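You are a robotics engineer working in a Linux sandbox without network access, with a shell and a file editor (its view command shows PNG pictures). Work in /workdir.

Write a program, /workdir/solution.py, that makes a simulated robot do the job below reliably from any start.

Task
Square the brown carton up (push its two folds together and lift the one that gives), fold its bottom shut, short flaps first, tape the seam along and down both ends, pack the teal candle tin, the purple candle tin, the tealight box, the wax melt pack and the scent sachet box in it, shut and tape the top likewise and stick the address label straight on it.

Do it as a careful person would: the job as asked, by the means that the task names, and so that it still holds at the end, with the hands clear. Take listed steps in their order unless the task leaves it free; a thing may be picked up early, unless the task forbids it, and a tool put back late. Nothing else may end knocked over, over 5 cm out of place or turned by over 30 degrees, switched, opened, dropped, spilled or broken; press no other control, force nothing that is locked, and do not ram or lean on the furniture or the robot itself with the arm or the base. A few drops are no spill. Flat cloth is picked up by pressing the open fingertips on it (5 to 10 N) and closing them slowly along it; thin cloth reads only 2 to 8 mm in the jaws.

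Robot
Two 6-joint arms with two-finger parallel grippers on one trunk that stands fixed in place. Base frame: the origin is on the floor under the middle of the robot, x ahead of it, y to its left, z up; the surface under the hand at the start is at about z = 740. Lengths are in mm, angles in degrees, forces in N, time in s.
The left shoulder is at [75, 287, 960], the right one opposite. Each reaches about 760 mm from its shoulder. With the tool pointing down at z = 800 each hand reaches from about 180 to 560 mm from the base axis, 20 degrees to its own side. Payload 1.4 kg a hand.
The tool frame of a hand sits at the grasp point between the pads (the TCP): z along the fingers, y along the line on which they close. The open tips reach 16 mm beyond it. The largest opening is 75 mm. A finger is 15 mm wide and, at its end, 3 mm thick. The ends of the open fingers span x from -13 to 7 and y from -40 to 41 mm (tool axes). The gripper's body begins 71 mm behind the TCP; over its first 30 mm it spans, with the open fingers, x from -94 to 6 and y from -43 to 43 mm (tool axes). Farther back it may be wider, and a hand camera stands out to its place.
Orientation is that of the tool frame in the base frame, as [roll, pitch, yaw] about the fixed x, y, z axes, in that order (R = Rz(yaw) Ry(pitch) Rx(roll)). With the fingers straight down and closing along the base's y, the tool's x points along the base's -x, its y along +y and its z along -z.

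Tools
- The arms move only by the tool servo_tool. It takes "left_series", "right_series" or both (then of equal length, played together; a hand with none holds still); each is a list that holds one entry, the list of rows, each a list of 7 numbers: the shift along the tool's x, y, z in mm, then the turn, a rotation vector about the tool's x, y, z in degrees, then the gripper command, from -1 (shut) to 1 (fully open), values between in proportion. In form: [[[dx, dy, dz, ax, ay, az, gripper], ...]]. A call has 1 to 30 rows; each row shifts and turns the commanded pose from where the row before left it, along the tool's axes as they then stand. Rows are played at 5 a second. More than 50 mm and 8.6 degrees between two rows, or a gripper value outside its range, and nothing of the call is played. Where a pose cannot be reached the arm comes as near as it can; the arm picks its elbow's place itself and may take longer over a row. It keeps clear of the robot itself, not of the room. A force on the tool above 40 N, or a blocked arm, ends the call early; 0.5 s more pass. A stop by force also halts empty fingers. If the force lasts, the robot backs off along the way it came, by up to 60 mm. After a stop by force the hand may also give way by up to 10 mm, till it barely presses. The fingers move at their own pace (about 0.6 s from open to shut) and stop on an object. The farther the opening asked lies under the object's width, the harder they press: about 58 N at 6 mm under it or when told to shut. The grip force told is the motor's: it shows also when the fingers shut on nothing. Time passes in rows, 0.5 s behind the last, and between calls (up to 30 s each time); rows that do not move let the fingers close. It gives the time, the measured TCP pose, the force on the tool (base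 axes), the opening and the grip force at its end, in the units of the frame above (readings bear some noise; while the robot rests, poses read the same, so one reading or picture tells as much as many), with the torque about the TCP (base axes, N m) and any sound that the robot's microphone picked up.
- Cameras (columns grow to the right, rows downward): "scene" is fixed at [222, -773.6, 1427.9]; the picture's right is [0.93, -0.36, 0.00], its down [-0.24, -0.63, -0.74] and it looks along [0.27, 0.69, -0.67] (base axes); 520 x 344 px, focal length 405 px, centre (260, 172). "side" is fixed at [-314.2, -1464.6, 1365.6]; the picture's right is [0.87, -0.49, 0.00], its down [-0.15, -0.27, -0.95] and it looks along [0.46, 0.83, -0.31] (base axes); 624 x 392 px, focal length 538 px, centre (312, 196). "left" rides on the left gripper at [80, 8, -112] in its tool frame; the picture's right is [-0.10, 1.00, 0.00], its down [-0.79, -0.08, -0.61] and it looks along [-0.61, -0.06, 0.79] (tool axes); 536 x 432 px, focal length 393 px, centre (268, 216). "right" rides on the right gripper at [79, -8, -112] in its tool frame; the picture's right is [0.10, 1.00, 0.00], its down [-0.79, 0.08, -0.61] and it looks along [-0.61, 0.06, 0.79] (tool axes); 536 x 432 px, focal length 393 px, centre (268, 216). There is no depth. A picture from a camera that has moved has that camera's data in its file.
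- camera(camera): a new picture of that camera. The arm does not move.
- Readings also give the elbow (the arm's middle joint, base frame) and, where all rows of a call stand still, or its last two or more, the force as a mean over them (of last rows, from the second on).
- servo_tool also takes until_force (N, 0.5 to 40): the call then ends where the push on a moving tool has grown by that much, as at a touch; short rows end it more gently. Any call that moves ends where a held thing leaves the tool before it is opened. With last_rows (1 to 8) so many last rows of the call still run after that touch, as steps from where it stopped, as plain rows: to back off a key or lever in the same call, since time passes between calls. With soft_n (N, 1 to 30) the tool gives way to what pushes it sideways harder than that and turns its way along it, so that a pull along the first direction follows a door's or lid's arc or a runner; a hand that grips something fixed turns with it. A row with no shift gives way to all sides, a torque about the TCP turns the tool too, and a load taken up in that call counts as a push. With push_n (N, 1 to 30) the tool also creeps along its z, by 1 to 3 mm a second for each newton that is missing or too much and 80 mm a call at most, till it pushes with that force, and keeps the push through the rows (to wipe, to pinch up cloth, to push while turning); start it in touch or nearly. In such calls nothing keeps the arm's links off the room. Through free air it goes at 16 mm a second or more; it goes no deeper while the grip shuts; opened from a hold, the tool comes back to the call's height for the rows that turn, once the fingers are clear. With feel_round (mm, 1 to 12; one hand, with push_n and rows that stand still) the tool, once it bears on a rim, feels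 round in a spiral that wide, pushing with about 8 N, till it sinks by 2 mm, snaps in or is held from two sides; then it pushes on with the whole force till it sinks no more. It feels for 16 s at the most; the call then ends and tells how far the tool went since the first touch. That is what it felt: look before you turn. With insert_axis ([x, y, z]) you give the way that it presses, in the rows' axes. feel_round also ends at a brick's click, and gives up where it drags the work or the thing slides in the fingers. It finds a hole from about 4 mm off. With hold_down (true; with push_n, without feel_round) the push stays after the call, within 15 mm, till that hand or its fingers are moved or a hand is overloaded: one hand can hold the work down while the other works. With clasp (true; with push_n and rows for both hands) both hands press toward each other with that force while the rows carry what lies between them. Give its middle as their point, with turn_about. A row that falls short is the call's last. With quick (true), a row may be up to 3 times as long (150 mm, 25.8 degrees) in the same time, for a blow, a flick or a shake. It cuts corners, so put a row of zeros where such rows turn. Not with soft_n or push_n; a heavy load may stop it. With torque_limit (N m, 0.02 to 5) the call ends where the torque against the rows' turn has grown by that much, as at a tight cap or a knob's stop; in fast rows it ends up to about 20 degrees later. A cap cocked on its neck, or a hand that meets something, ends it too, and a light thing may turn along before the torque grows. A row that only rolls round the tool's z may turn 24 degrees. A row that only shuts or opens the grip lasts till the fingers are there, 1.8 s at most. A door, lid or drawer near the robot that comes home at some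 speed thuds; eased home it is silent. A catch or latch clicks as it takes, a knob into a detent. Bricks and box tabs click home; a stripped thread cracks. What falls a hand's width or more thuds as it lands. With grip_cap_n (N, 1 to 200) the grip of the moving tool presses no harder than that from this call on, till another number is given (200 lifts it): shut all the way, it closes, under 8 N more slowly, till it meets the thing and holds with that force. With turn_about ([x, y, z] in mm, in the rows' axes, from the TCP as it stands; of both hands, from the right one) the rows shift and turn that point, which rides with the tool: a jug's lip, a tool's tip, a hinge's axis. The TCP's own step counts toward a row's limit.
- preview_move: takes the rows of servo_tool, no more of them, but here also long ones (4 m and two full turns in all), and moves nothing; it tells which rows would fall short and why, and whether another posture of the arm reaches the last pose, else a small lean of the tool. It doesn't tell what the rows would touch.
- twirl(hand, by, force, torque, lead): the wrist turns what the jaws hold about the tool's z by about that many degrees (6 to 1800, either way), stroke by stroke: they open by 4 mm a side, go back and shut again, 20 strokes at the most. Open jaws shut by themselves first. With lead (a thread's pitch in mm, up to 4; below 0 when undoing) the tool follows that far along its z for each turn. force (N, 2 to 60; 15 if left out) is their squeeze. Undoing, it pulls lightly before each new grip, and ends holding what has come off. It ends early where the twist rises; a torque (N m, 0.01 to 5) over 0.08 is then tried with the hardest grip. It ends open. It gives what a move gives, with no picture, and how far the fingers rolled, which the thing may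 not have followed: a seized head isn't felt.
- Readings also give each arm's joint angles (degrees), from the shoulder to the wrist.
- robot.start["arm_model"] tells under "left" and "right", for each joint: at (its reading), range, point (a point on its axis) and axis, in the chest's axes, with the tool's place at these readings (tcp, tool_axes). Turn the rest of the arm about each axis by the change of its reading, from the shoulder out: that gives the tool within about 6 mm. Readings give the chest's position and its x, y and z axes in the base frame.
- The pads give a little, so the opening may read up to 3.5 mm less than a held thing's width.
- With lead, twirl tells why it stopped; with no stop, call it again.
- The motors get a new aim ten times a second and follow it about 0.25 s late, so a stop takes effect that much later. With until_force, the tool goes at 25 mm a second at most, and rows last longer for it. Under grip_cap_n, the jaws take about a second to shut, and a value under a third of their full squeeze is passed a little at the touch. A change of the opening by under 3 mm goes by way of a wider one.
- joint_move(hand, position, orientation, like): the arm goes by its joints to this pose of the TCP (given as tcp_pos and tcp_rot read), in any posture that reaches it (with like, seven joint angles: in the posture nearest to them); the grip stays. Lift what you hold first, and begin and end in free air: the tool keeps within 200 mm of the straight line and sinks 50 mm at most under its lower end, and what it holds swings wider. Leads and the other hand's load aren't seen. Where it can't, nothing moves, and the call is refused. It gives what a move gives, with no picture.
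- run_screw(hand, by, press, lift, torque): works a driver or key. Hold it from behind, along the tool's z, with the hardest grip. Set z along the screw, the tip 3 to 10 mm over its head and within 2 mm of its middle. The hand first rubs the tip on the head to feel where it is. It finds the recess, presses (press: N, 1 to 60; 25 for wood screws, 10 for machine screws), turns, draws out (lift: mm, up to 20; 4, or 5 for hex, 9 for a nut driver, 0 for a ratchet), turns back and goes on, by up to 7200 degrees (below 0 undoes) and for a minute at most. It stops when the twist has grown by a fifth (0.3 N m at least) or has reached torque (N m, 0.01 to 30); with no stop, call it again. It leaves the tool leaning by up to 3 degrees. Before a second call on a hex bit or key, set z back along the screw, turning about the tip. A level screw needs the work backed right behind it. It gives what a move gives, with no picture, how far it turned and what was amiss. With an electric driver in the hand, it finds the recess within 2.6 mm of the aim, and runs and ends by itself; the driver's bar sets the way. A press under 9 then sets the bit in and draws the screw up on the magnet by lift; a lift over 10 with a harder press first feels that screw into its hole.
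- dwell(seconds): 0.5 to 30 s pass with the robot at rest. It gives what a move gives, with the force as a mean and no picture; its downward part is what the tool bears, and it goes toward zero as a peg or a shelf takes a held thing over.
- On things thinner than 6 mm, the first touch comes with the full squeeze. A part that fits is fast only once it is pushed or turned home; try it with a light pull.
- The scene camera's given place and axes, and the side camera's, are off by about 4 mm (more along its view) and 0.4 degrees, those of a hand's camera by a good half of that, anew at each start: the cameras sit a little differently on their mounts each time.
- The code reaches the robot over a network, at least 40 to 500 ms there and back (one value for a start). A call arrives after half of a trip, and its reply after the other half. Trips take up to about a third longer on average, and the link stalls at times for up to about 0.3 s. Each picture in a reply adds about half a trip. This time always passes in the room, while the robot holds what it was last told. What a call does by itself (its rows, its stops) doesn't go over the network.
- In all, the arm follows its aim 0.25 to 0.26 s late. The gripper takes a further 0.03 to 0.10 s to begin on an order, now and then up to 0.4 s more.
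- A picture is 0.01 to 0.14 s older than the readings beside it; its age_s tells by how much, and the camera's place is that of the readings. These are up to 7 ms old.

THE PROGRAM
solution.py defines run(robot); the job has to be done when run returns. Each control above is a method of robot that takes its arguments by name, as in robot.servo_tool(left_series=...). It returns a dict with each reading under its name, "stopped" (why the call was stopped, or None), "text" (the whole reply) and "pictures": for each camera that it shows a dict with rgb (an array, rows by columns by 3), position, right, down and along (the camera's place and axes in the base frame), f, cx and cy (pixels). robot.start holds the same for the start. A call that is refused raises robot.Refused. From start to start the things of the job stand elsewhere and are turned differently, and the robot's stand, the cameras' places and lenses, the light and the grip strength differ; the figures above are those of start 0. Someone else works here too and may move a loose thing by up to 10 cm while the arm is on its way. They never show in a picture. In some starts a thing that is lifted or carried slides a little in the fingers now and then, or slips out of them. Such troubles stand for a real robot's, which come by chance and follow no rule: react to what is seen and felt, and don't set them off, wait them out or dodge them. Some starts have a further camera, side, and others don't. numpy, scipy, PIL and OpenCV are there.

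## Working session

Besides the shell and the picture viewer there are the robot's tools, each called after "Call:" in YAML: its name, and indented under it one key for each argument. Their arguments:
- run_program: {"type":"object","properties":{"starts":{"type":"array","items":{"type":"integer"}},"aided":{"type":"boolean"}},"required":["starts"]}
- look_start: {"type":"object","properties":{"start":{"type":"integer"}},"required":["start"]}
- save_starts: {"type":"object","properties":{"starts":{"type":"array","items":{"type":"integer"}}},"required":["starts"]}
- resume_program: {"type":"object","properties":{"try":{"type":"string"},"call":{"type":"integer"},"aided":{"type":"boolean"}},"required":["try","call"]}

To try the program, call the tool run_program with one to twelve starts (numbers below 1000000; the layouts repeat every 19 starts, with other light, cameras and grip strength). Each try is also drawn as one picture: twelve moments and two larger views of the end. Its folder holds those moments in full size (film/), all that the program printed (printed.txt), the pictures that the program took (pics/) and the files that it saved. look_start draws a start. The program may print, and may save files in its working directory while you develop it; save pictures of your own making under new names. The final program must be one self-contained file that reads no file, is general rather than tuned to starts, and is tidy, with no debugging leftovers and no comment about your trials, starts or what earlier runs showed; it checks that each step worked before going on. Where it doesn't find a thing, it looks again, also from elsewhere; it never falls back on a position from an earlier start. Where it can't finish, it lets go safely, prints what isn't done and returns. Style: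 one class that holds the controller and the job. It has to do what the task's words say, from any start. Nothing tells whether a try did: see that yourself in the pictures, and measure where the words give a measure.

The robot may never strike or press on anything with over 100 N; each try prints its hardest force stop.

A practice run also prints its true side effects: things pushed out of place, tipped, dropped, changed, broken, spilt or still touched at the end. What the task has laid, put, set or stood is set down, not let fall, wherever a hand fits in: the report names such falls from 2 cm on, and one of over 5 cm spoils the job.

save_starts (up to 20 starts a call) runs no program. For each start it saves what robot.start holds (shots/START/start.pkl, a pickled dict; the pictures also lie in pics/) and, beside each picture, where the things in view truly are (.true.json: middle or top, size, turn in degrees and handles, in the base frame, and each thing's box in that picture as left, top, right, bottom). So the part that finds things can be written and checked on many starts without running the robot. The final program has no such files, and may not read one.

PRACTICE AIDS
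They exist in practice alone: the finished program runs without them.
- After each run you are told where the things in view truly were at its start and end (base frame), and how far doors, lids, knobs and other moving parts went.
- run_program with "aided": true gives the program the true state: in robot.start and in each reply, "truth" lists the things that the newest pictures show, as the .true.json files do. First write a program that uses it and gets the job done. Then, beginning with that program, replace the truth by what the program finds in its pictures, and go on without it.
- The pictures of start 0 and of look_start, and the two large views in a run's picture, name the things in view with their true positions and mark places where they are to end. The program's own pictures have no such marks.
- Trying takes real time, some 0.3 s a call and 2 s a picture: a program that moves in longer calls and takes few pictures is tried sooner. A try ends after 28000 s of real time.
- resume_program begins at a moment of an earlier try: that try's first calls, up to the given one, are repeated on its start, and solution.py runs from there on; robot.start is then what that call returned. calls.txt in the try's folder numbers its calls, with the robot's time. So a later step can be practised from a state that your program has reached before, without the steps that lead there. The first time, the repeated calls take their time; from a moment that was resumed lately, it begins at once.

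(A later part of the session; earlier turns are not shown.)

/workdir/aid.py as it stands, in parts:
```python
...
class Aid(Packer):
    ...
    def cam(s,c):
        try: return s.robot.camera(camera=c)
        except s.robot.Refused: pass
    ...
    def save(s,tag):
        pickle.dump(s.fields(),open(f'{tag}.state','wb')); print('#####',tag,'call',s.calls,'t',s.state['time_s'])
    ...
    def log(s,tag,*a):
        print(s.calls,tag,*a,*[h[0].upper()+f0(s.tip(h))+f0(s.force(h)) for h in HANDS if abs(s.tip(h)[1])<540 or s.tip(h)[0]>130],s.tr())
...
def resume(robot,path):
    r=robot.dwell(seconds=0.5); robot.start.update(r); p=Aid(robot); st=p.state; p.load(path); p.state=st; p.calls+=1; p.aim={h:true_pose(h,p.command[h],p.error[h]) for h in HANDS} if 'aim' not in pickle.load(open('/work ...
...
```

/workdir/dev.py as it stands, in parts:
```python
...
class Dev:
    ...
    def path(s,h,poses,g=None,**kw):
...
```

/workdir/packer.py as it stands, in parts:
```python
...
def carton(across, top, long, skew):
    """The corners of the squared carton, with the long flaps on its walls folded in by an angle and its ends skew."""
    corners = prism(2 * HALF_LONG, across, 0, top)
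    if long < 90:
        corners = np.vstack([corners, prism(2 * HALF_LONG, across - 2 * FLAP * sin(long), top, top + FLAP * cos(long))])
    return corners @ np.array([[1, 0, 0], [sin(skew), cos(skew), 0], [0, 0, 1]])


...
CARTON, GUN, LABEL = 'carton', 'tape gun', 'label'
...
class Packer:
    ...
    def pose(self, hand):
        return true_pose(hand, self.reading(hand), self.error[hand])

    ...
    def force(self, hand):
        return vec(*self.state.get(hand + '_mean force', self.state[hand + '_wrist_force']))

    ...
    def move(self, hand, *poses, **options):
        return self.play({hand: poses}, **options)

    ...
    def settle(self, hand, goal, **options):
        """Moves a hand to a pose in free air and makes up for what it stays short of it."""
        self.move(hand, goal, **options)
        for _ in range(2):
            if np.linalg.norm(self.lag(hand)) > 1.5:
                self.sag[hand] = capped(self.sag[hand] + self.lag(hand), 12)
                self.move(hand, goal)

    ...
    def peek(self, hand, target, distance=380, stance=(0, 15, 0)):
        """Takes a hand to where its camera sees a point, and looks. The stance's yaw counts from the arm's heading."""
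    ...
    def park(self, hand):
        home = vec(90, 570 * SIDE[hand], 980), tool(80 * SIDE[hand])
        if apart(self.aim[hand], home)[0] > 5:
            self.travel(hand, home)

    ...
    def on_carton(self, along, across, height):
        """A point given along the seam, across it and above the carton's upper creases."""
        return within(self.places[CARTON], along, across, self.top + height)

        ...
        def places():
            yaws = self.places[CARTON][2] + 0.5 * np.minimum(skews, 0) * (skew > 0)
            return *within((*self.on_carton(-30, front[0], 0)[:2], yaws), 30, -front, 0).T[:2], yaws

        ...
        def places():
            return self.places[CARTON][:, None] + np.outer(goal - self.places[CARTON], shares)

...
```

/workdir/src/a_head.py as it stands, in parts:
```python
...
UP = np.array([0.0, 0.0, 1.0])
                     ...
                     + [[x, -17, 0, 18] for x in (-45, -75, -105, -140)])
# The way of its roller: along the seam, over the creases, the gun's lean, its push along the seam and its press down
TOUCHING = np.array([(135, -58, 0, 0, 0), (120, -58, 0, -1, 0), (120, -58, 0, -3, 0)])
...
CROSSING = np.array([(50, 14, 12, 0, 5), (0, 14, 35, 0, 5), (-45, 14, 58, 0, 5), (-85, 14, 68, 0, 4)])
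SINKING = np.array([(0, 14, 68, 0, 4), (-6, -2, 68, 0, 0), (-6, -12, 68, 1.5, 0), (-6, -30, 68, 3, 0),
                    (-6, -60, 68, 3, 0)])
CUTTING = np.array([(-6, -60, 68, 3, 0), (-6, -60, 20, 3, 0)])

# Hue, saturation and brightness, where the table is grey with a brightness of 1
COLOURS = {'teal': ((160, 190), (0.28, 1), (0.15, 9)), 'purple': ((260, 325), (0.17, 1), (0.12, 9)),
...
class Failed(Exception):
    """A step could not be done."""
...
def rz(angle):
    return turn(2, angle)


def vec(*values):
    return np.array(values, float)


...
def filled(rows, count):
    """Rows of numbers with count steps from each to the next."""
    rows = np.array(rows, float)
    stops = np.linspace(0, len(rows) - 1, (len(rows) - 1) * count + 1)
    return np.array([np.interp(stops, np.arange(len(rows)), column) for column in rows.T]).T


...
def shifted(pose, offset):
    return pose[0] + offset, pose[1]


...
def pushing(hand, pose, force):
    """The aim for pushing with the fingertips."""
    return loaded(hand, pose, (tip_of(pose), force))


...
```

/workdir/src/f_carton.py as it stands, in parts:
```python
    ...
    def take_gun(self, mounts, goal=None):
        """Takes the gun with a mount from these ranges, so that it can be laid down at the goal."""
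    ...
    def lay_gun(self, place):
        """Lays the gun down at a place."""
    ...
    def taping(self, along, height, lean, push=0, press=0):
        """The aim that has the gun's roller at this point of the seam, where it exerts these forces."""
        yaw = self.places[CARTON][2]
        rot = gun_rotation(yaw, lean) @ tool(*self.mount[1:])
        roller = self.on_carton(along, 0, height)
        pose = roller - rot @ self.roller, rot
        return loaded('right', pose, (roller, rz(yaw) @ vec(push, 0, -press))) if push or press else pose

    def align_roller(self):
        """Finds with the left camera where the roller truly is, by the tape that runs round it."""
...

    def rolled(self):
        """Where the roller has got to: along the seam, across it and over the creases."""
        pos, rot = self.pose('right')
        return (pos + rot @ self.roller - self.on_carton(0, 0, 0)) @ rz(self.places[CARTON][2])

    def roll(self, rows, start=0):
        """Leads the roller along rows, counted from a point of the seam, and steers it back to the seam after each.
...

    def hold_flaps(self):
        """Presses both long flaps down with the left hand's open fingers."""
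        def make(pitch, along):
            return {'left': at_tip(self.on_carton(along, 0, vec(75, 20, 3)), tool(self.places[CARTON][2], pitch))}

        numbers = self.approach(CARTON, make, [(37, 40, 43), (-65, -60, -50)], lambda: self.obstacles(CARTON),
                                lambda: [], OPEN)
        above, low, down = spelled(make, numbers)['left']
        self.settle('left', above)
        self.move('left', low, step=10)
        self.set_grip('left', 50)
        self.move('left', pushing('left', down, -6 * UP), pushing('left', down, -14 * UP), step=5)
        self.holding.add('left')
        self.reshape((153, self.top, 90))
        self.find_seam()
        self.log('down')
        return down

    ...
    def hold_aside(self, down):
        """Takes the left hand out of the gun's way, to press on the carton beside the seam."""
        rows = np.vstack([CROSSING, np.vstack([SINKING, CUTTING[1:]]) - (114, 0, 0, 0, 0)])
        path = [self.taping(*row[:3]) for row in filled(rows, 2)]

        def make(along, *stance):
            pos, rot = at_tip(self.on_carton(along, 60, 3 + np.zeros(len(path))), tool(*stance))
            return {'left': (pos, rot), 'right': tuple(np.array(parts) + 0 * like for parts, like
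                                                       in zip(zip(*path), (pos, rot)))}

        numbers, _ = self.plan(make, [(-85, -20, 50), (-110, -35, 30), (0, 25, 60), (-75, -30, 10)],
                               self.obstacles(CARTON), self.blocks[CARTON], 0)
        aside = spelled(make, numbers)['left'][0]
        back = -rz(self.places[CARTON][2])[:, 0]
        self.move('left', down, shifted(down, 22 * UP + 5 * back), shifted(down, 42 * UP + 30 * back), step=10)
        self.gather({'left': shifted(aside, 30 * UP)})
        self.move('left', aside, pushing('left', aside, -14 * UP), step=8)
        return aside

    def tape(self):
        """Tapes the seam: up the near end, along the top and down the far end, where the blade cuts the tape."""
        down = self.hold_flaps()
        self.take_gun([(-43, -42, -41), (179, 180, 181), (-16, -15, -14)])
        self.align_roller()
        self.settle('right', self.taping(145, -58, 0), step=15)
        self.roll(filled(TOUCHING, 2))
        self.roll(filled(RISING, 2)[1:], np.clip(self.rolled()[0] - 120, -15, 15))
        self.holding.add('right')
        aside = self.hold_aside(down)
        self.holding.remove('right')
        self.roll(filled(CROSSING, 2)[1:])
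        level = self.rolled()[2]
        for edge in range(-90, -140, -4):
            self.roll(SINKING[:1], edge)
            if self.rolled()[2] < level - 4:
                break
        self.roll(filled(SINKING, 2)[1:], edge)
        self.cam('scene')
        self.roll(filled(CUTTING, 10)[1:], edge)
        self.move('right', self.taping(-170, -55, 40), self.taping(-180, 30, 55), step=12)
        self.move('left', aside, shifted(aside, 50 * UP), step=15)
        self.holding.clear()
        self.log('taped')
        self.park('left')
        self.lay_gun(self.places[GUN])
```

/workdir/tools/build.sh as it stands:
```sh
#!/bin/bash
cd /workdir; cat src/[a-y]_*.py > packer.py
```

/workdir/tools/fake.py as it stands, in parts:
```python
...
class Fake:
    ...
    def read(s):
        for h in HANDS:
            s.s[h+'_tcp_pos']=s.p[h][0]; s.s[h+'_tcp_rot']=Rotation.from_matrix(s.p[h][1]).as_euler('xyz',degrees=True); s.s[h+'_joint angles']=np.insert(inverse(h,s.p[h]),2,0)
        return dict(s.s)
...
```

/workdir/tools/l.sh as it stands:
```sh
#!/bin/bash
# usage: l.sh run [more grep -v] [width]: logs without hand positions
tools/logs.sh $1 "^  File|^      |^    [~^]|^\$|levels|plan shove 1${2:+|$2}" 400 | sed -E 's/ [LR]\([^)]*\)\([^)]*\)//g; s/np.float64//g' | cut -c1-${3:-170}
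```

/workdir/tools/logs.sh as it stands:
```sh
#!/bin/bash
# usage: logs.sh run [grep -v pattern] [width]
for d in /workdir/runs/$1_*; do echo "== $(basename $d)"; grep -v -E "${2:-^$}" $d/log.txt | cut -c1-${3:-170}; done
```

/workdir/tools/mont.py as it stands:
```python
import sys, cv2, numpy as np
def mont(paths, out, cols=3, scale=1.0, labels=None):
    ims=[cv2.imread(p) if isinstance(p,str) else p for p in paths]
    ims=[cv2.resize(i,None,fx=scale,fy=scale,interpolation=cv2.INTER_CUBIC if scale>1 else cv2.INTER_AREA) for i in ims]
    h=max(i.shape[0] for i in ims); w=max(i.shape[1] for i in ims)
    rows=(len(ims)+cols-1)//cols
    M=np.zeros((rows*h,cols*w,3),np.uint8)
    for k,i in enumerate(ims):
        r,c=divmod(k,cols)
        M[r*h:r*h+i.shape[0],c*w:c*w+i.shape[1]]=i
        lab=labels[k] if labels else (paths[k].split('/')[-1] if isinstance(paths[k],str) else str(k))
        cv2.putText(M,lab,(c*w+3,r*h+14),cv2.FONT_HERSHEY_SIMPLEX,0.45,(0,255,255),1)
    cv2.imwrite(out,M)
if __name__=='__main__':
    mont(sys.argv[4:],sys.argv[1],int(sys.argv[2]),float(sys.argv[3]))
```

```bash
cd /workdir && tools/l.sh 067 | sed -E 's/ (lbf|rbf|kw|lw|rw|fbf|kbf)=[0-9]+//g; s/ G\(.*//; s/ +/ /g' | tail -52; python3 - <<'E'
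import cv2,sys,glob
sys.path.insert(0,'tools')
from mont import mont
f=sorted(glob.glob('runs/067_start17/pics/*.png'))
a=[cv2.resize(cv2.imread(k)[110:240,150:290],None,fx=3.3,fy=3.3,interpolation=cv2.INTER_CUBIC) if 'scene' in k else cv2.imread(k)[::-1,::-1].copy() for k in f[-3:]]
mont(a,'view/a.png',3)
E
```

```text
== 067_start17
268 roll [130. -62. 0. 0. 0.] [129. -0. -62.] [ 0.9 0.1 -4.1] C(374 -164 866)y-62t90
269 roll [120. -62. 0. -1. 0.] [117. -1. -63.] [ 1.7 -0.1 -4.9] C(374 -164 866)y-62t90
270 roll [120. -62. 0. -3. 0.] [115. -2. -63.] [ 4.5 1.4 -4.2] C(374 -164 866)y-62t90
271 roll [114.7 -62. 0. -5. 0. ] [111. -0. -62.] [ 6.3 1.8 -3.7] C(374 -163 867)y-62t90
272 roll [114.7 -53.5 0. -5. 0. ] [111. -0. -56.] [ 3.4 -1. -5.4] C(373 -163 867)y-62t90
273 roll [114.7 -45. 0. -5. 0. ] [111. 1. -47.] [ 5.1 -0.9 -6.2] rip C(373 -162 867)y-62t90
274 roll [114.7 -35. 0. -3.8 0. ] [112. -0. -37.] [ 4.1 2. -4.8] C(373 -162 867)y-62t90
275 roll [114.7 -25. 0. -2.5 0. ] [112. 1. -27.] [ 2.3 -0.7 -6.4] C(373 -162 867)y-62t90
276 roll [114.7 -18.5 0. -2. 0. ] [113. 0. -21.] [ 0.3 -0.3 -6.2] C(373 -162 867)y-62t90
277 roll [114.7 -12. 0. -1.5 0. ] [113. 0. -13.] [ 2.6 1.4 -4.4] C(373 -162 867)y-62t90
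278 roll [114.7 -5. 0. -1.4 0. ] [113. -0. -5.] [ 2.4 2.3 -3.5] C(373 -162 867)y-62t90
279 roll [114.7 2. 0. -1.2 0. ] [111. -0. 2.] [-0.7 -1.4 -6.2] C(373 -163 867)y-62t90
280 roll [112.7 6. 1. -1.1 0.8] [109. -0. 4.] [ 2.8 1.7 -4. ] C(373 -163 867)y-62t90
281 roll [110.7 10. 2. -1. 1.5] [107. -2. 8.] [ 1.3 2.4 -2.5] C(373 -163 867)y-62t90
282 roll [106.2 12. 3.5 -0.5 3.2] [107. -4. 7.] [ 2.7 2.8 -1.2] C(373 -163 867)y-62t90
283 roll [101.7 14. 5. 0. 5. ] [109. -6. 4.] [ 3.5 2.7 -1.6] C(373 -163 867)y-62t90
284 roll [73.2 14. 8.5 0. 5.5] [104. -6. 7.] [6.8 1.3 0.4] rip C(373 -163 867)y-62t90
285 roll [44.7 14. 12. 0. 6. ] [44. 1. 9.] [1.6 1.7 0.7] rip C(374 -164 866)y-62t90
286 plan hold_aside 0.34 [-85. -19. 25. -51.] 1.7s
 why left slack 39@0 q[23. 38. 80. 31. 41. 6.]; solid 86 robot ball -1 moment 0; touched 21 carton ball -42 moment 0; gap 7@16
 why right slack 25@10 q[ 79. 26. 110. -34. 153. -58.]; solid 74 robot ball -10 moment 16; touched 71 carton ball -10 moment 18; gap 7@16
291 roll [25. 14. 23.5 0. 6. ] [23. 1. 8.] [ 0.6 -1.5 -3.7] rip C(374 -164 866)y-62t90
292 roll [ 0. 14. 35. 0. 6.] [-1. 1. 8.] [ 1.6 -0.3 -0.4] rip C(374 -164 866)y-62t90
293 roll [-22.5 14. 46.5 0. 6. ] [-25. 4. 9.] [ 1. -0.5 0.4] rip, rip C(374 -164 866)y-62t90
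294 roll [-45. 14. 58. 0. 6.] [-48. 4. 9.] [ 2.6 -2. -1.6] rip C(374 -164 866)y-62t90
295 roll [-65. 14. 63. 0. 5.5] [-67. 4. 9.] [ 2.7 -1.9 -0.9] rip C(374 -164 866)y-62t90
296 roll [-85. 14. 68. 0. 5.] [-86. 3. 9.] [ 3.1 -1.6 -0.5] rip C(374 -164 866)y-62t90
297 roll [-90. 14. 68. 0. 5.] [-93. 2. 9.] [ 2.7 -1.9 -0.8] C(374 -164 866)y-62t90
298 roll [-94. 14. 68. 0. 5.] [-97. 2. 10.] [ 1.7 -1.6 -1. ] C(374 -164 866)y-62t90
299 roll [-98. 14. 68. 0. 5.] [-101. 1. 10.] [ 2.2 -0.1 -1.1] rip C(374 -164 866)y-62t90
300 roll [-102. 14. 68. 0. 5.] [-105. 1. 10.] [ 2.2 -1.4 -0.8] C(374 -164 866)y-62t90
301 roll [-106. 14. 68. 0. 5.] [-118. 2. -1.] [ 1.7 -2.3 -3.3] C(374 -164 866)y-62t90
302 roll [-109. 6. 68. 0. 2.5] [-120. 2. -5.] [ 1.7 -1.9 -3.2] C(374 -164 866)y-62t90
303 roll [-112. -2. 68. 0. 0.] [-118. 1. -3.] [ 1.1 -1.4 -3.2] C(374 -164 866)y-62t90
304 roll [-112. -7. 68. 1. 0.] [-117. 1. -6.] [-2.3 -0.2 -3.2] C(374 -164 866)y-62t90
305 roll [-112. -12. 68. 2. 0.] [-117. 0. -11.] [-2.4 0.4 -1.8] rip C(374 -164 866)y-62t90
306 roll [-112. -21. 68. 2.5 0. ] [-116. 1. -12.] [-6.1 0.2 1. ] C(374 -163 866)y-62t90
307 roll [-112. -30. 68. 3. 0.] [-115. 1. -13.] [-8.9 -0.5 2.5] C(375 -163 866)y-62t90
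308 roll [-112. -55. 68. 3. 0.] [-111. -4. -50.] [-2.4 -0.2 -2.2] C(385 -170 866)y-58t90
309 roll [-112. -80. 68. 3. 0.] [-112. -3. -75.] [-4.1 -0.4 -2.6] C(385 -170 866)y-58t90
310 roll [-112. -80. 62. 3. 0.] [-112. -3. -77.] [-6.7 1.3 -4.4] C(385 -170 866)y-58t90
311 roll [-112. -80. 56. 3. 0.] [-112. -1. -77.] [-6.9 1.4 -3.8] C(385 -170 866)y-58t90
312 roll [-112. -80. 50. 3. 0.] [-112. 0. -77.] [-7. 1.4 -3.6] C(385 -170 866)y-58t90
313 roll [-112. -80. 44. 3. 0.] [-112. 1. -76.] [-3.5 0.5 -5.2] C(385 -170 866)y-58t90
314 roll [-112. -80. 38. 3. 0.] [-118. 5. -73.] [-7.4 1.4 -2.5] C(385 -170 866)y-58t90
315 roll [-112. -80. 32. 3. 0.] [-126. 8. -70.] [-7.9 1.1 0.4] C(385 -170 866)y-58t90
316 roll [-112. -80. 26. 3. 0.] [-132. 12. -64.] [-8.6 0.6 2. ] C(385 -170 866)y-58t90
317 roll [-112. -80. 20. 3. 0.] [-136. 15. -57.] [-9.6 0.1 2.6] C(385 -170 866)y-58t90
 sound 321 snap
##### taped call 328 t 628.6
```

View /workdir/view/a.png

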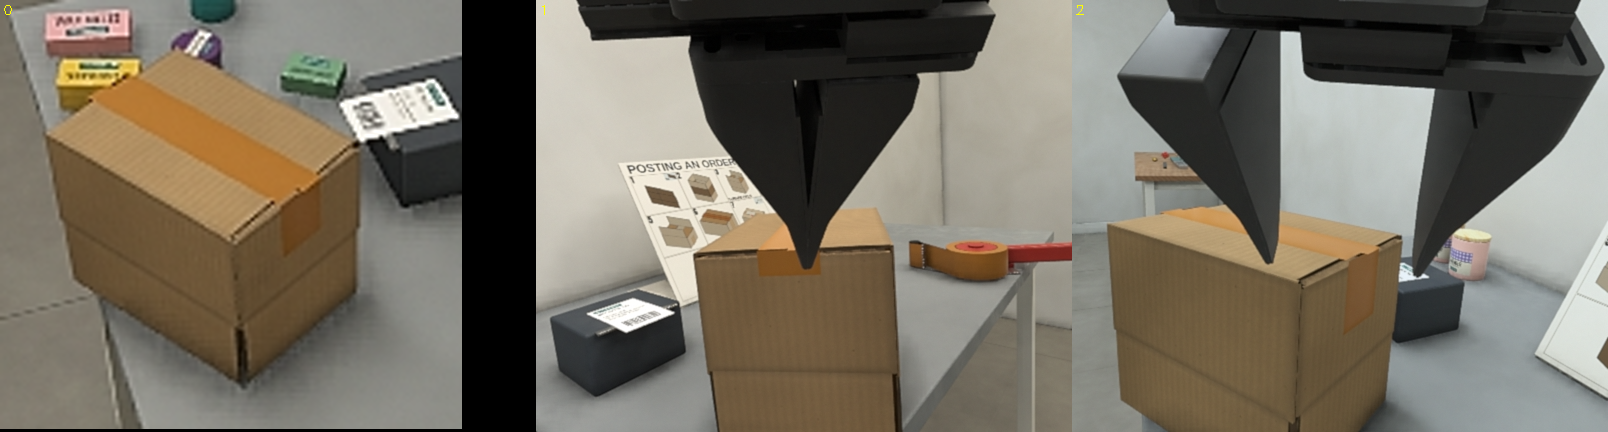

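```bash
cd /workdir && python3 - <<'E'
s=open('src/a_head.py').read()
a=s.index('# The way of its roller'); b=s.index('# Hue, saturation')
s=s[:a]+"""# The way of its roller once the tape holds the flaps: along the seam, over the creases, and the gun's lean
TAPING = np.array([(50, 14, 12), (0, 14, 35), (-45, 14, 58), (-85, 14, 68), (-125, 0, 68), (-120, -75, 68),
                   (-120, -75, 30)])

"""+s[b:]
open('src/a_head.py','w').write(s)
s=open('src/f_carton.py').read()
a=s.index('    def rolled(self'); b=s.index('    def hold_flaps')
s=s[:a]+'''    def roll(self, *aim):
        """Leads the roller to an aim of taping and steers it back to the seam. Returns where it has got to."""
        if self.move('right', self.taping(*aim), step=8):
            raise Failed('the tape gun was stopped')
        axes = rz(self.places[CARTON][2])
        pos, rot = self.pose('right')
        along, across, height = (pos + rot @ self.roller - self.on_carton(0, 0, 0)) @ axes
        self.sag['right'] -= 0.4 * np.clip(across, -5, 5) * axes[:, 1]
        self.log('roll', vec(*aim).round(1), vec(along, across, height).round(), self.force('right') @ axes, self.state.get('heard', '')[:8])
        return along, height

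    def heard(self, sound):
        return sound in self.state.get('heard', '')

'''+s[b:]
s=s.replace("""        rows = np.vstack([CROSSING, np.vstack([SINKING, CUTTING[1:]]) - (114, 0, 0, 0, 0)])
        path = [self.taping(*row[:3]) for row in filled(rows, 2)]
""","""        path = [self.taping(*row) for row in filled(TAPING, 2)]
""").replace("pushing('left', down, -14 * UP), step=5)","pushing('left', down, -19 * UP), step=5)").replace("pushing('left', aside, -14 * UP), step=8)","pushing('left', aside, -18 * UP), step=8)")
a=s.index("    def tape(self")
s=s[:a]+'''    def tape_up(self):
        """Lays the tape up the right end and over its edge. Returns the height at which the roller runs on the top."""
        self.settle('right', self.taping(145, -62, 0), step=15)
        self.roll(125, -62, 0, -1)
        wall = self.roll(120, -62, 0, -3)[0] - 2
        for height in (-62, -42, -22, *range(-16, 30, 4)):
            along, level = self.roll(wall, height, 0, -5.5)
            if along < wall - 20:
                self.roll(along - 5, level, 8, 0, 7)
                return self.roll(45, level, 12, 0, 7)[1]
        raise Failed('the tape gun did not get over the edge')

    def tape_down(self, level):
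        """Lays the tape along the top and down the left end, and tilts the gun till its blade cuts it."""
        for along, _, lean in filled(TAPING[:4], 2)[1:]:
            level = self.roll(along, level, lean, 0, 6.5)[1]
        for along in range(-92, -150, -6):
            wall, height = self.roll(along, level, lean, 0, 6.5)
            if height < level - 20:
                break
        push = 5.5
        for height in np.linspace(height, level - 85, 4):
            wall = self.roll(wall, height, lean, push)[0]
            push += 0.8 * (not self.heard('rip'))
        for lean in range(56, 15, -6):
            self.roll(wall, height, lean, push)
            if self.heard('snap'):
                break
        self.move('right', self.taping(wall - 30, height + 10, 45), step=12)

    def tape(self):
        """Tapes the seam and both its ends, while the left hand holds the carton."""
        down = self.hold_flaps()
        self.take_gun([(-43, -42, -41), (179, 180, 181), (-16, -15, -14)])
        self.align_roller()
        level = self.tape_up()
        self.holding.add('right')
        aside = self.hold_aside(down)
        self.tape_down(level)
        self.move('left', aside, shifted(aside, 40 * UP), step=15)
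        self.holding.clear()
        self.log('taped')
        self.park('left')
        self.lay_gun(self.places[GUN])
'''
open('src/f_carton.py','w').write(s)
E
tools/build.sh
cat > solution.py <<'E'
import sys; sys.path.insert(0,'/workdir')
from aid import *
@main
def run(robot):
    p=resume(robot,'062_start17/ready')
    p.tape()
    p.park('right'); p.save('taped'); p.cam('scene')
    p.peek('left',p.on_carton(-107,0,-20),300,(0,45,0)); p.park('left'); p.peek('right',p.on_carton(107,0,-20),300,(50,40,0))
E
cat > tools/tp.sh <<'E'
#!/bin/bash
cd /workdir; tools/l.sh $1 | sed -E 's/ (lbf|rbf|kw|lw|rw|fbf|kbf)=[0-9]+//g; s/ G\(.*//; s/ +/ /g' | tail -${2:-60}; python3 - <<X
import cv2,sys,glob
sys.path.insert(0,'tools')
from mont import mont
f=sorted(glob.glob('runs/$1_*/pics/*.png'))
a=[cv2.resize(cv2.imread(k)[110:240,150:290],None,fx=3.3,fy=3.3,interpolation=cv2.INTER_CUBIC) if 'scene' in k else cv2.imread(k)[::-1,::-1].copy() for k in f[-3:]]
mont(a,'view/a.png',3,0.8)
X
E
chmod +x tools/tp.sh
```

```text
(no output)
```

Call:
resume_program:
  try: "062_start17"
  call: 241
  aided: true

```text
start 17: the program ran to its end; ended at 518 s after 21 calls; force stops 0; side effects: pk carton back bottom is still touched; pk carton front bottom is still touched; picture: runs/068_start17/film.png
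truly, at the start (base frame, mm): brown carton middle [523.0, -275.0, 742.0], turned -90.0 degrees; candle tin middle [574.0, -93.0, 759.0], turned 18.0 degrees; brown carton inside top [478.0, -275.0, 818.0], turned -90.0 degrees; candle tin middle [519.0, 170.0, 759.0], turned 50.0 degrees; tealight box middle [378.0, 59.0, 758.0], turned 87.0 degrees; wax melt pack middle [459.0, -36.0, 752.0], turned -107.0 degrees; scent sachet box middle [629.0, 112.0, 751.0], turned 145.0 degrees; address label middle [666.0, -40.0, 815.0], turned -90.0 degrees; brown carton left bottom flap middle [438.0, -245.0, 748.0], turned to 0.0 degrees (shut 90.0, open 0.0); brown carton front bottom flap middle [434.0, -275.0, 742.0], turned to 0.0 degrees (shut 90.0, open 0.0); brown carton left wall middle [523.0, -245.0, 748.0], turned to 2.0 degrees (shut 90.0, open 0.0); brown carton back bottom flap middle [434.0, -425.0, 751.0], turned to 0.0 degrees (shut 90.0, open 0.0); brown carton left top flap middle [608.0, -245.0, 748.0], turned to 0.0 degrees (shut 90.0, open 0.0); brown carton right bottom flap middle [438.0, -455.0, 744.0], turned to -0.0 degrees (shut 90.0, open 0.0); brown carton back wall middle [523.0, -425.0, 751.0], turned to 178.0 degrees (shut 90.0, open 0.0); brown carton front top flap middle [612.0, -275.0, 742.0], turned to 0.0 degrees (shut 90.0, open 0.0)
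truly, at the end (base frame, mm): brown carton middle [375.0, -163.0, 866.0], turned -62.0 degrees; brown carton inside top [443.0, -127.0, 911.0], turned -62.0 degrees; tealight box middle [413.0, 164.0, 758.0], turned 160.0 degrees; scent sachet box middle [629.0, 112.0, 751.0], turned 145.0 degrees; address label middle [666.0, -40.0, 815.0], turned -90.0 degrees; brown carton left bottom flap middle [410.0, -70.0, 908.0], turned to 97.3 degrees (shut 90.0, open 0.0); brown carton front bottom flap middle [409.0, -145.0, 917.0], turned to 90.5 degrees (shut 90.0, open 0.0); brown carton back bottom flap middle [480.0, -114.0, 917.0], turned to 89.8 degrees (shut 90.0, open 0.0); brown carton left wall middle [393.0, -36.0, 866.0], turned to 87.5 degrees (shut 90.0, open 0.0); brown carton back wall middle [513.0, -96.0, 866.0], turned to 92.5 degrees (shut 90.0, open 0.0); brown carton right bottom flap middle [478.0, -189.0, 912.0], turned to 91.5 degrees (shut 90.0, open 0.0); brown carton left top flap middle [393.0, -36.0, 781.0], turned to 0.0 degrees (shut 90.0, open 0.0); brown carton right wall middle [495.0, -223.0, 866.0], turned to 87.5 degrees (shut 90.0, open 0.0); brown carton front top flap middle [376.0, -163.0, 778.0], turned to 1.3 degrees (shut 90.0, open 0.0); brown carton right top flap middle [495.0, -224.0, 782.0], turned to -0.0 degrees (shut 90.0, open 0.0); red tape gun middle [624.0, -195.0, 769.0], turned -54.0 degrees
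truly, parts that move: brown carton left bottom flap turns from 90 (shut) to 0 (open) degrees: 0 at the start, 0 to 97.4 on the way, 97.3 at the end; brown carton front bottom flap turns from 90 (shut) to 0 (open) degrees: 0 at the start, 0 to 90.5 on the way, 90.5 at the end; brown carton left wall turns from 90 (shut) to 0 (open) degrees: 2 at the start, 2 to 87.5 on the way, 87.5 at the end; brown carton back bottom flap turns from 90 (shut) to 0 (open) degrees: 0 at the start, 0 to 89.8 on the way, 89.8 at the end; brown carton left top flap turns from 90 (shut) to 0 (open) degrees: 0 at the start, 0 to 0 on the way, 0 at the end; brown carton right bottom flap turns from 90 (shut) to 0 (open) degrees: -0 at the start, -0 to 91.5 on the way, 91.5 at the end; brown carton back wall turns from 90 (shut) to 0 (open) degrees: 178 at the start, 92.5 to 178 on the way, 92.5 at the end; brown carton front top flap turns from 90 (shut) to 0 (open) degrees: 0 at the start, 0 to 2.1 on the way, 1.3 at the end
EXC
```

```bash
cd /workdir && cut -c1-330 runs/068_start17/log.txt; tail -8 runs/068_start17/calls.txt; cat runs/068_start17/printed.txt; cut -c1-300 runs/062_start17/log.txt | tail -12
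```

```text
242 plan hold_flaps 1.00 [ 40. -60.] 0.0s
246 spot carton (438 -125 -61) moved (-7 1 4) 0.97 0.98 err (-6 5 1)
253 seam 2.5 0.0 0.113 0.005 L(411 -77 920)(-1 0 17) C(375 -163 866)y-62t90 fbf=90 kbf=89 kw=93 lbf=97 lw=87 rbf=92 rw=87
253 down L(411 -77 920)(-1 0 17) C(375 -163 866)y-62t90 fbf=90 kbf=89 kw=93 lbf=97 lw=87 rbf=92 rw=87
253 plan take_gun 1.00 [-42. 180. -15.] 0.1s
255 spot tape gun (405 -604 33) moved (-9 -4 -1) 1.00 0.62 err (9 16 1)
260 gun 21.8 L(411 -77 920)(-0 0 18) R(383 -641 757)(0 -0 2) C(375 -163 866)y-62t90 fbf=90 kbf=90 kw=92 lbf=97 lw=87 rbf=92
  sound 262 thud
Traceback (most recent call last):
  File "/workdir/aid.py", line 131, in _play
    r=Packer.play(s,paths,*a,**k)
  File "/workdir/packer.py", line 677, in play
    raise Slipped
packer.Slipped

255 502.9 s camera
256 504.0 s servo_tool
257 505.2 s servo_tool
258 506.2 s servo_tool
259 507.7 s servo_tool
260 509.3 s servo_tool
261 510.8 s servo_tool
262 517.6 s servo_tool
EXC
252 down L(411 -82 922)(0 0 16) C(378 -163 866)y-61t90 fbf=90 kbf=89 kw=93 lbf=98 lw=87 rbf=90 rw=87
252 plan take_gun 1.00 [-42. 180. -15.] 0.1s
254 spot tape gun (413 -601 33) moved (-1 -1 -1) 1.00 0.57 err (9 17 2)
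258 gun 22.1 L(411 -83 922)(-0 0 15) R(390 -637 753)(-0 0 3) C(378 -163 866)y-61t90 fbf=90 kbf=89 kw=93 lbf=98 lw=87 rbf=90 rw=87
  STOP 260 stopped in row 23 (right hand): the held thing left the tool; the commanded pose is now the measured one
Traceback (most recent call last):
  File "/workdir/aid.py", line 131, in _play
    r=Packer.play(s,paths,*a,**k)
  File "/workdir/packer.py", line 679, in play
    raise Slipped
packer.Slipped
```

View /workdir/runs/068_start17/film.png

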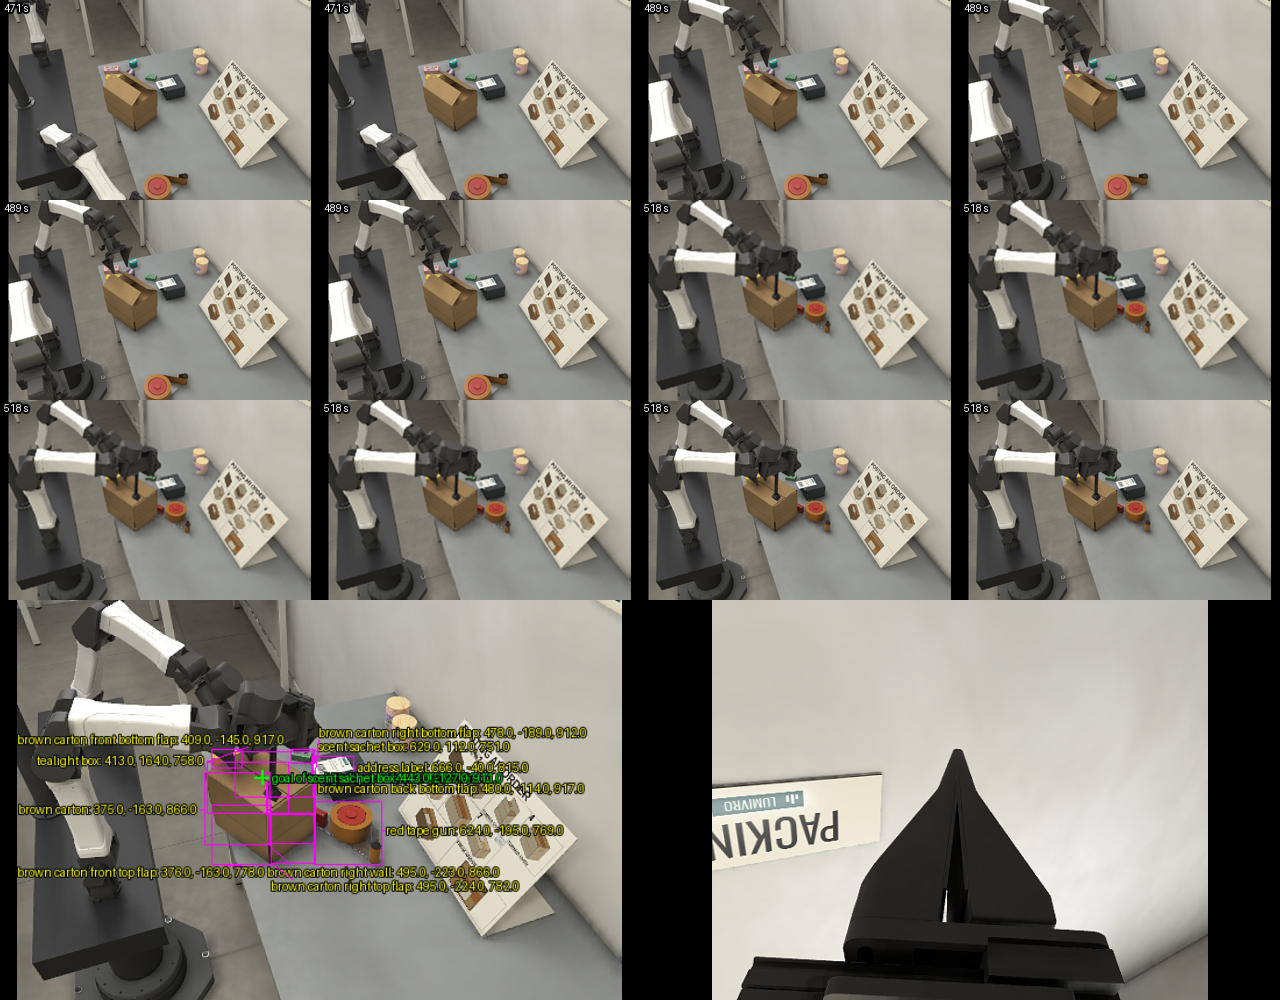

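Call:
resume_program:
  try: "062_start17"
  call: 241
  aided: true

```text
start 17: the program ran to its end; ended at 574 s after 62 calls; force stops 0; side effects: pk carton back bottom is still touched; pk gun is still touched; picture: runs/069_start17/film.png
truly, at the start (base frame, mm): brown carton middle [523.0, -275.0, 742.0], turned -90.0 degrees; candle tin middle [574.0, -93.0, 759.0], turned 18.0 degrees; brown carton inside top [478.0, -275.0, 818.0], turned -90.0 degrees; candle tin middle [519.0, 170.0, 759.0], turned 50.0 degrees; tealight box middle [378.0, 59.0, 758.0], turned 87.0 degrees; wax melt pack middle [459.0, -36.0, 752.0], turned -107.0 degrees; scent sachet box middle [629.0, 112.0, 751.0], turned 145.0 degrees; address label middle [666.0, -40.0, 815.0], turned -90.0 degrees; brown carton left bottom flap middle [438.0, -245.0, 748.0], turned to 0.0 degrees (shut 90.0, open 0.0); brown carton front bottom flap middle [434.0, -275.0, 742.0], turned to 0.0 degrees (shut 90.0, open 0.0); brown carton left wall middle [523.0, -245.0, 748.0], turned to 2.0 degrees (shut 90.0, open 0.0); brown carton back bottom flap middle [434.0, -425.0, 751.0], turned to 0.0 degrees (shut 90.0, open 0.0); brown carton left top flap middle [608.0, -245.0, 748.0], turned to 0.0 degrees (shut 90.0, open 0.0); brown carton right bottom flap middle [438.0, -455.0, 744.0], turned to -0.0 degrees (shut 90.0, open 0.0); brown carton back wall middle [523.0, -425.0, 751.0], turned to 178.0 degrees (shut 90.0, open 0.0); brown carton front top flap middle [612.0, -275.0, 742.0], turned to 0.0 degrees (shut 90.0, open 0.0)
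truly, at the end (base frame, mm): brown carton middle [375.0, -163.0, 866.0], turned -61.0 degrees; candle tin middle [564.0, 274.0, 759.0], turned 19.0 degrees; brown carton inside top [443.0, -126.0, 911.0], turned -61.0 degrees; candle tin middle [519.0, 170.0, 759.0], turned 50.0 degrees; tealight box middle [413.0, 164.0, 758.0], turned 160.0 degrees; wax melt pack middle [422.0, 262.0, 752.0], turned -14.0 degrees; scent sachet box middle [629.0, 112.0, 751.0], turned 145.0 degrees; address label middle [666.0, -40.0, 815.0], turned -90.0 degrees; red tape gun middle [314.0, 85.0, 1017.0], turned -58.0 degrees; brown carton left bottom flap middle [410.0, -69.0, 908.0], turned to 97.3 degrees (shut 90.0, open 0.0); brown carton back bottom flap middle [480.0, -113.0, 917.0], turned to 90.3 degrees (shut 90.0, open 0.0); brown carton left wall middle [393.0, -35.0, 866.0], turned to 87.4 degrees (shut 90.0, open 0.0); brown carton back wall middle [513.0, -95.0, 866.0], turned to 92.6 degrees (shut 90.0, open 0.0); brown carton front bottom flap middle [409.0, -145.0, 917.0], turned to 90.5 degrees (shut 90.0, open 0.0); brown carton right bottom flap middle [478.0, -189.0, 912.0], turned to 91.4 degrees (shut 90.0, open 0.0); brown carton left top flap middle [393.0, -35.0, 781.0], turned to 0.0 degrees (shut 90.0, open 0.0)
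truly, parts that move: brown carton left bottom flap turns from 90 (shut) to 0 (open) degrees: 0 at the start, 0 to 97.4 on the way, 97.3 at the end; brown carton front bottom flap turns from 90 (shut) to 0 (open) degrees: 0 at the start, 0 to 90.5 on the way, 90.5 at the end; brown carton left wall turns from 90 (shut) to 0 (open) degrees: 2 at the start, 2 to 87.5 on the way, 87.4 at the end; brown carton back bottom flap turns from 90 (shut) to 0 (open) degrees: 0 at the start, 0 to 90.4 on the way, 90.3 at the end; brown carton left top flap turns from 90 (shut) to 0 (open) degrees: 0 at the start, 0 to 0 on the way, 0 at the end; brown carton right bottom flap turns from 90 (shut) to 0 (open) degrees: -0 at the start, -0 to 91.6 on the way, 91.4 at the end; brown carton back wall turns from 90 (shut) to 0 (open) degrees: 178 at the start, 92.5 to 178 on the way, 92.6 at the end; brown carton front top flap turns from 90 (shut) to 0 (open) degrees: 0 at the start, 0 to 2.1 on the way, 1.1 at the end
EXC
```

```bash
cd /workdir; tools/tp.sh 069 60
```

```text
== 069_start17
242 plan hold_flaps 1.00 [ 40. -60.] 0.0s
246 spot carton (438 -125 -61) moved (-7 1 4) 0.97 0.98 err (-6 5 1)
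253 seam 2.5 0.0 0.113 0.005 C(375 -163 866)y-62t90
253 down C(375 -163 866)y-62t90
253 plan take_gun 1.00 [-42. 180. -15.] 0.1s
255 spot tape gun (405 -604 33) moved (-9 -4 -1) 1.00 0.62 err (9 16 1)
260 gun 21.8 C(375 -163 866)y-62t90
266 roller -28.5 34.6 C(375 -163 866)y-62t90
269 roller -1.5 37.4 C(375 -163 866)y-62t90
273 roll [125. -62. 0. -1.] [116. -4. -62.] [ 2.5 2.4 -2.5] C(375 -163 866)y-62t90
274 roll [120. -62. 0. -3.] [113. -1. -61.] [ 5.1 0.9 -3.1] C(375 -163 866)y-62t90
275 roll [111.1 -62. 0. -5.5] [109. 1. -62.] [ 7.1 0.5 -3. ] C(375 -163 866)y-61t90
276 roll [111.1 -42. 0. -5.5] [109. 0. -43.] [ 4.7 -0. -5.8] rip C(375 -162 867)y-61t90
277 roll [111.1 -22. 0. -5.5] [108. -0. -23.] [ 4.3 -1.6 -6.7] rip C(374 -162 867)y-61t90
278 roll [111.1 -16. 0. -5.5] [108. -1. -17.] [ 4.8 -0.8 -6.3] C(374 -162 867)y-61t90
279 roll [111.1 -12. 0. -5.5] [108. -0. -14.] [ 6.1 -0.4 -6.7] C(374 -162 867)y-61t90
280 roll [111.1 -8. 0. -5.5] [107. 0. -9.] [ 4.4 -0.8 -5.2] C(374 -162 867)y-61t90
281 roll [111.1 -4. 0. -5.5] [100. 6. 3.] [ 4.4 0. -1.9] rip C(375 -163 866)y-61t90
282 roll [111.1 0. 0. -5.5] [53. -9. 5.] [ 0. 0.2 -4.6] C(375 -163 866)y-61t90
283 roll [48.4 5.1 8. 0. 7. ] [44. -4. 2.] [1. 1.2 2.4] rip C(375 -163 866)y-61t90
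284 roll [45. 5.1 12. 0. 7. ] [43. -2. 1.] [0.9 0.8 2.1] C(375 -163 866)y-61t90
284 plan hold_aside 1.00 [-63. -29. 30. -41.] 0.4s
288 roll [25. 1.3 23.5 0. 6.5] [29. 1. 1.] [0.6 1. 3.3] rip C(375 -163 866)y-61t90
289 roll [ 0. 0.9 35. 0. 6.5] [5. 1. 2.] [ 1. -0.2 3.4] rip C(375 -163 866)y-61t90
290 roll [-22.5 1.5 46.5 0. 6.5] [-17. 2. 2.] [ 1. -0.5 1.9] rip C(375 -163 866)y-61t90
291 roll [-45. 2.3 58. 0. 6.5] [-41. 3. 4.] [0. 0. 2.] rip, rip C(375 -163 866)y-61t90
292 roll [-65. 3.7 63. 0. 6.5] [-62. 3. 5.] [ 2.2 -1.7 1.3] rip C(375 -163 866)y-61t90
293 roll [-85. 4.7 68. 0. 6.5] [-82. 3. 5.] [ 2.9 -1.8 1.4] rip C(375 -163 866)y-61t90
294 roll [-92. 5.4 68. 0. 6.5] [-92. 4. 6.] [ 2.9 -1.4 2.1] rip C(375 -163 866)y-61t90
295 roll [-98. 5.4 68. 0. 6.5] [-98. 3. 5.] [ 3. -0.6 0.9] C(375 -163 866)y-61t90
296 roll [-104. 5.4 68. 0. 6.5] [-107. 4. 4.] [-0.2 -1.7 0.3] C(375 -163 866)y-61t90
297 roll [-110. 5.4 68. 0. 6.5] [-128. 6. -14.] [ 2.2 -1.7 -4.3] C(375 -163 866)y-61t90
298 roll [-116. 5.4 68. 0. 6.5] [-135. 6. -14.] [ 3.1 -1.2 -4.2] C(375 -163 866)y-61t90
299 roll [-122. 5.4 68. 0. 6.5] [-141. 4. -14.] [ 2.5 -1.2 -3.7] C(375 -163 866)y-61t90
300 roll [-128. 5.4 68. 0. 6.5] [-141. -2. -13.] [ 4.6 -0.5 -5.6] C(375 -163 866)y-61t90
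301 roll [-134. 5.4 68. 0. 6.5] [-142. -5. -14.] [ 6.5 -3.5 -5.7] C(375 -163 866)y-61t90
302 roll [-140. 5.4 68. 0. 6.5] [-143. -6. -13.] [ 7.3 -2.5 -6.9] C(375 -163 866)y-61t90
 !! 303 right row 1 (row 1: the arm would meet the other arm; short by 6.0 mm and 0.0 degrees) gap 27 balls -1,-26
Traceback (most recent call last):
packer.Failed: the tape gun was stopped
```

```bash
cd /workdir && python3 - <<'E'
s=open('src/f_carton.py').read()
a=s.index("    def tape_up(self"); b=s.index("    def tape_down(self")
s=s[:a]+'''    def tape_up(self):
        """Lays the tape up the right end and over its edge. Returns the height at which the roller runs on the top.

        The push is eased at the edge, where the soft arm would else shoot on over the top.
        """
        self.settle('right', self.taping(145, -68, 0), step=15)
        self.roll(125, -68, 0, -1)
        wall = self.roll(120, -68, 0, -2.5)[0]
        for height in (-68, -44, -21):
            self.roll(wall - 3, height, 0, -5.5)
        for height in (-21, *range(-10, 35, 4)):
            along, level = self.roll(wall, height, 0, -2.3)
            if along < wall - 14:
                break
        level = self.roll(along, level, 3, 0, 6)[1]
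        for lift in (0, 4, 8):
            along, height = self.roll(45, level + lift, 12, 0, 6.5)
            if along < 65:
                return height
        raise Failed('the tape gun did not get over the edge')

'''+s[b:]
s=s.replace("for along in range(-92, -150, -6):","for along in range(-91, -135, -4):").replace("if height < level - 20:","if height < level - 14:")
open('src/f_carton.py','w').write(s)
E
tools/build.sh
```

```text
(no output)
```

Call:
resume_program:
  try: "062_start17"
  call: 241
  aided: true

```text
start 17: the program ran to its end; ended at 636 s after 81 calls; force stops 0; side effects: none; picture: runs/070_start17/film.png
truly, at the start (base frame, mm): brown carton middle [523.0, -275.0, 742.0], turned -90.0 degrees; candle tin middle [574.0, -93.0, 759.0], turned 18.0 degrees; brown carton inside top [478.0, -275.0, 818.0], turned -90.0 degrees; candle tin middle [519.0, 170.0, 759.0], turned 50.0 degrees; tealight box middle [378.0, 59.0, 758.0], turned 87.0 degrees; wax melt pack middle [459.0, -36.0, 752.0], turned -107.0 degrees; scent sachet box middle [629.0, 112.0, 751.0], turned 145.0 degrees; address label middle [666.0, -40.0, 815.0], turned -90.0 degrees; brown carton left bottom flap middle [438.0, -245.0, 748.0], turned to 0.0 degrees (shut 90.0, open 0.0); brown carton front bottom flap middle [434.0, -275.0, 742.0], turned to 0.0 degrees (shut 90.0, open 0.0); brown carton left wall middle [523.0, -245.0, 748.0], turned to 2.0 degrees (shut 90.0, open 0.0); brown carton back bottom flap middle [434.0, -425.0, 751.0], turned to 0.0 degrees (shut 90.0, open 0.0); brown carton left top flap middle [608.0, -245.0, 748.0], turned to 0.0 degrees (shut 90.0, open 0.0); brown carton right bottom flap middle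 [438.0, -455.0, 744.0], turned to -0.0 degrees (shut 90.0, open 0.0); brown carton back wall middle [523.0, -425.0, 751.0], turned to 178.0 degrees (shut 90.0, open 0.0); brown carton front top flap middle [612.0, -275.0, 742.0], turned to 0.0 degrees (shut 90.0, open 0.0)
truly, at the end (base frame, mm): brown carton middle [392.0, -174.0, 866.0], turned -55.0 degrees; candle tin middle [564.0, 274.0, 759.0], turned 19.0 degrees; candle tin middle [519.0, 170.0, 759.0], turned 50.0 degrees; scent sachet box middle [629.0, 112.0, 751.0], turned 145.0 degrees; address label middle [666.0, -40.0, 815.0], turned -90.0 degrees; brown carton right bottom flap middle [497.0, -188.0, 913.0], turned to 91.1 degrees (shut 90.0, open 0.0); brown carton right wall middle [518.0, -220.0, 866.0], turned to 87.4 degrees (shut 90.0, open 0.0); brown carton front bottom flap middle [423.0, -152.0, 917.0], turned to 90.4 degrees (shut 90.0, open 0.0); brown carton right top flap middle [518.0, -220.0, 782.0], turned to -0.0 degrees (shut 90.0, open 0.0); brown carton back bottom flap middle [490.0, -113.0, 917.0], turned to 90.3 degrees (shut 90.0, open 0.0); brown carton front top flap middle [393.0, -173.0, 778.0], turned to 1.1 degrees (shut 90.0, open 0.0); brown carton left bottom flap middle [416.0, -77.0, 908.0], turned to 97.3 degrees (shut 90.0, open 0.0); brown carton back wall middle [522.0, -91.0, 866.0], turned to 92.6 degrees (shut 90.0, open 0.0); red tape gun middle [398.0, -616.0, 769.0], turned 31.0 degrees; brown carton left wall middle [396.0, -45.0, 866.0], turned to 87.4 degrees (shut 90.0, open 0.0); brown carton back top flap middle [521.0, -91.0, 778.0], turned to 0.5 degrees (shut 90.0, open 0.0)
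truly, parts that move: brown carton left bottom flap turns from 90 (shut) to 0 (open) degrees: 0 at the start, 0 to 97.4 on the way, 97.3 at the end; brown carton front bottom flap turns from 90 (shut) to 0 (open) degrees: 0 at the start, 0 to 90.5 on the way, 90.4 at the end; brown carton left wall turns from 90 (shut) to 0 (open) degrees: 2 at the start, 2 to 87.5 on the way, 87.4 at the end; brown carton back bottom flap turns from 90 (shut) to 0 (open) degrees: 0 at the start, 0 to 90.4 on the way, 90.3 at the end; brown carton left top flap turns from 90 (shut) to 0 (open) degrees: 0 at the start, 0 to 0 on the way, 0 at the end; brown carton right bottom flap turns from 90 (shut) to 0 (open) degrees: -0 at the start, -0 to 91.6 on the way, 91.1 at the end; brown carton back wall turns from 90 (shut) to 0 (open) degrees: 178 at the start, 92.5 to 178 on the way, 92.6 at the end; brown carton front top flap turns from 90 (shut) to 0 (open) degrees: 0 at the start, 0 to 2.1 on the way, 1.1 at the end
```

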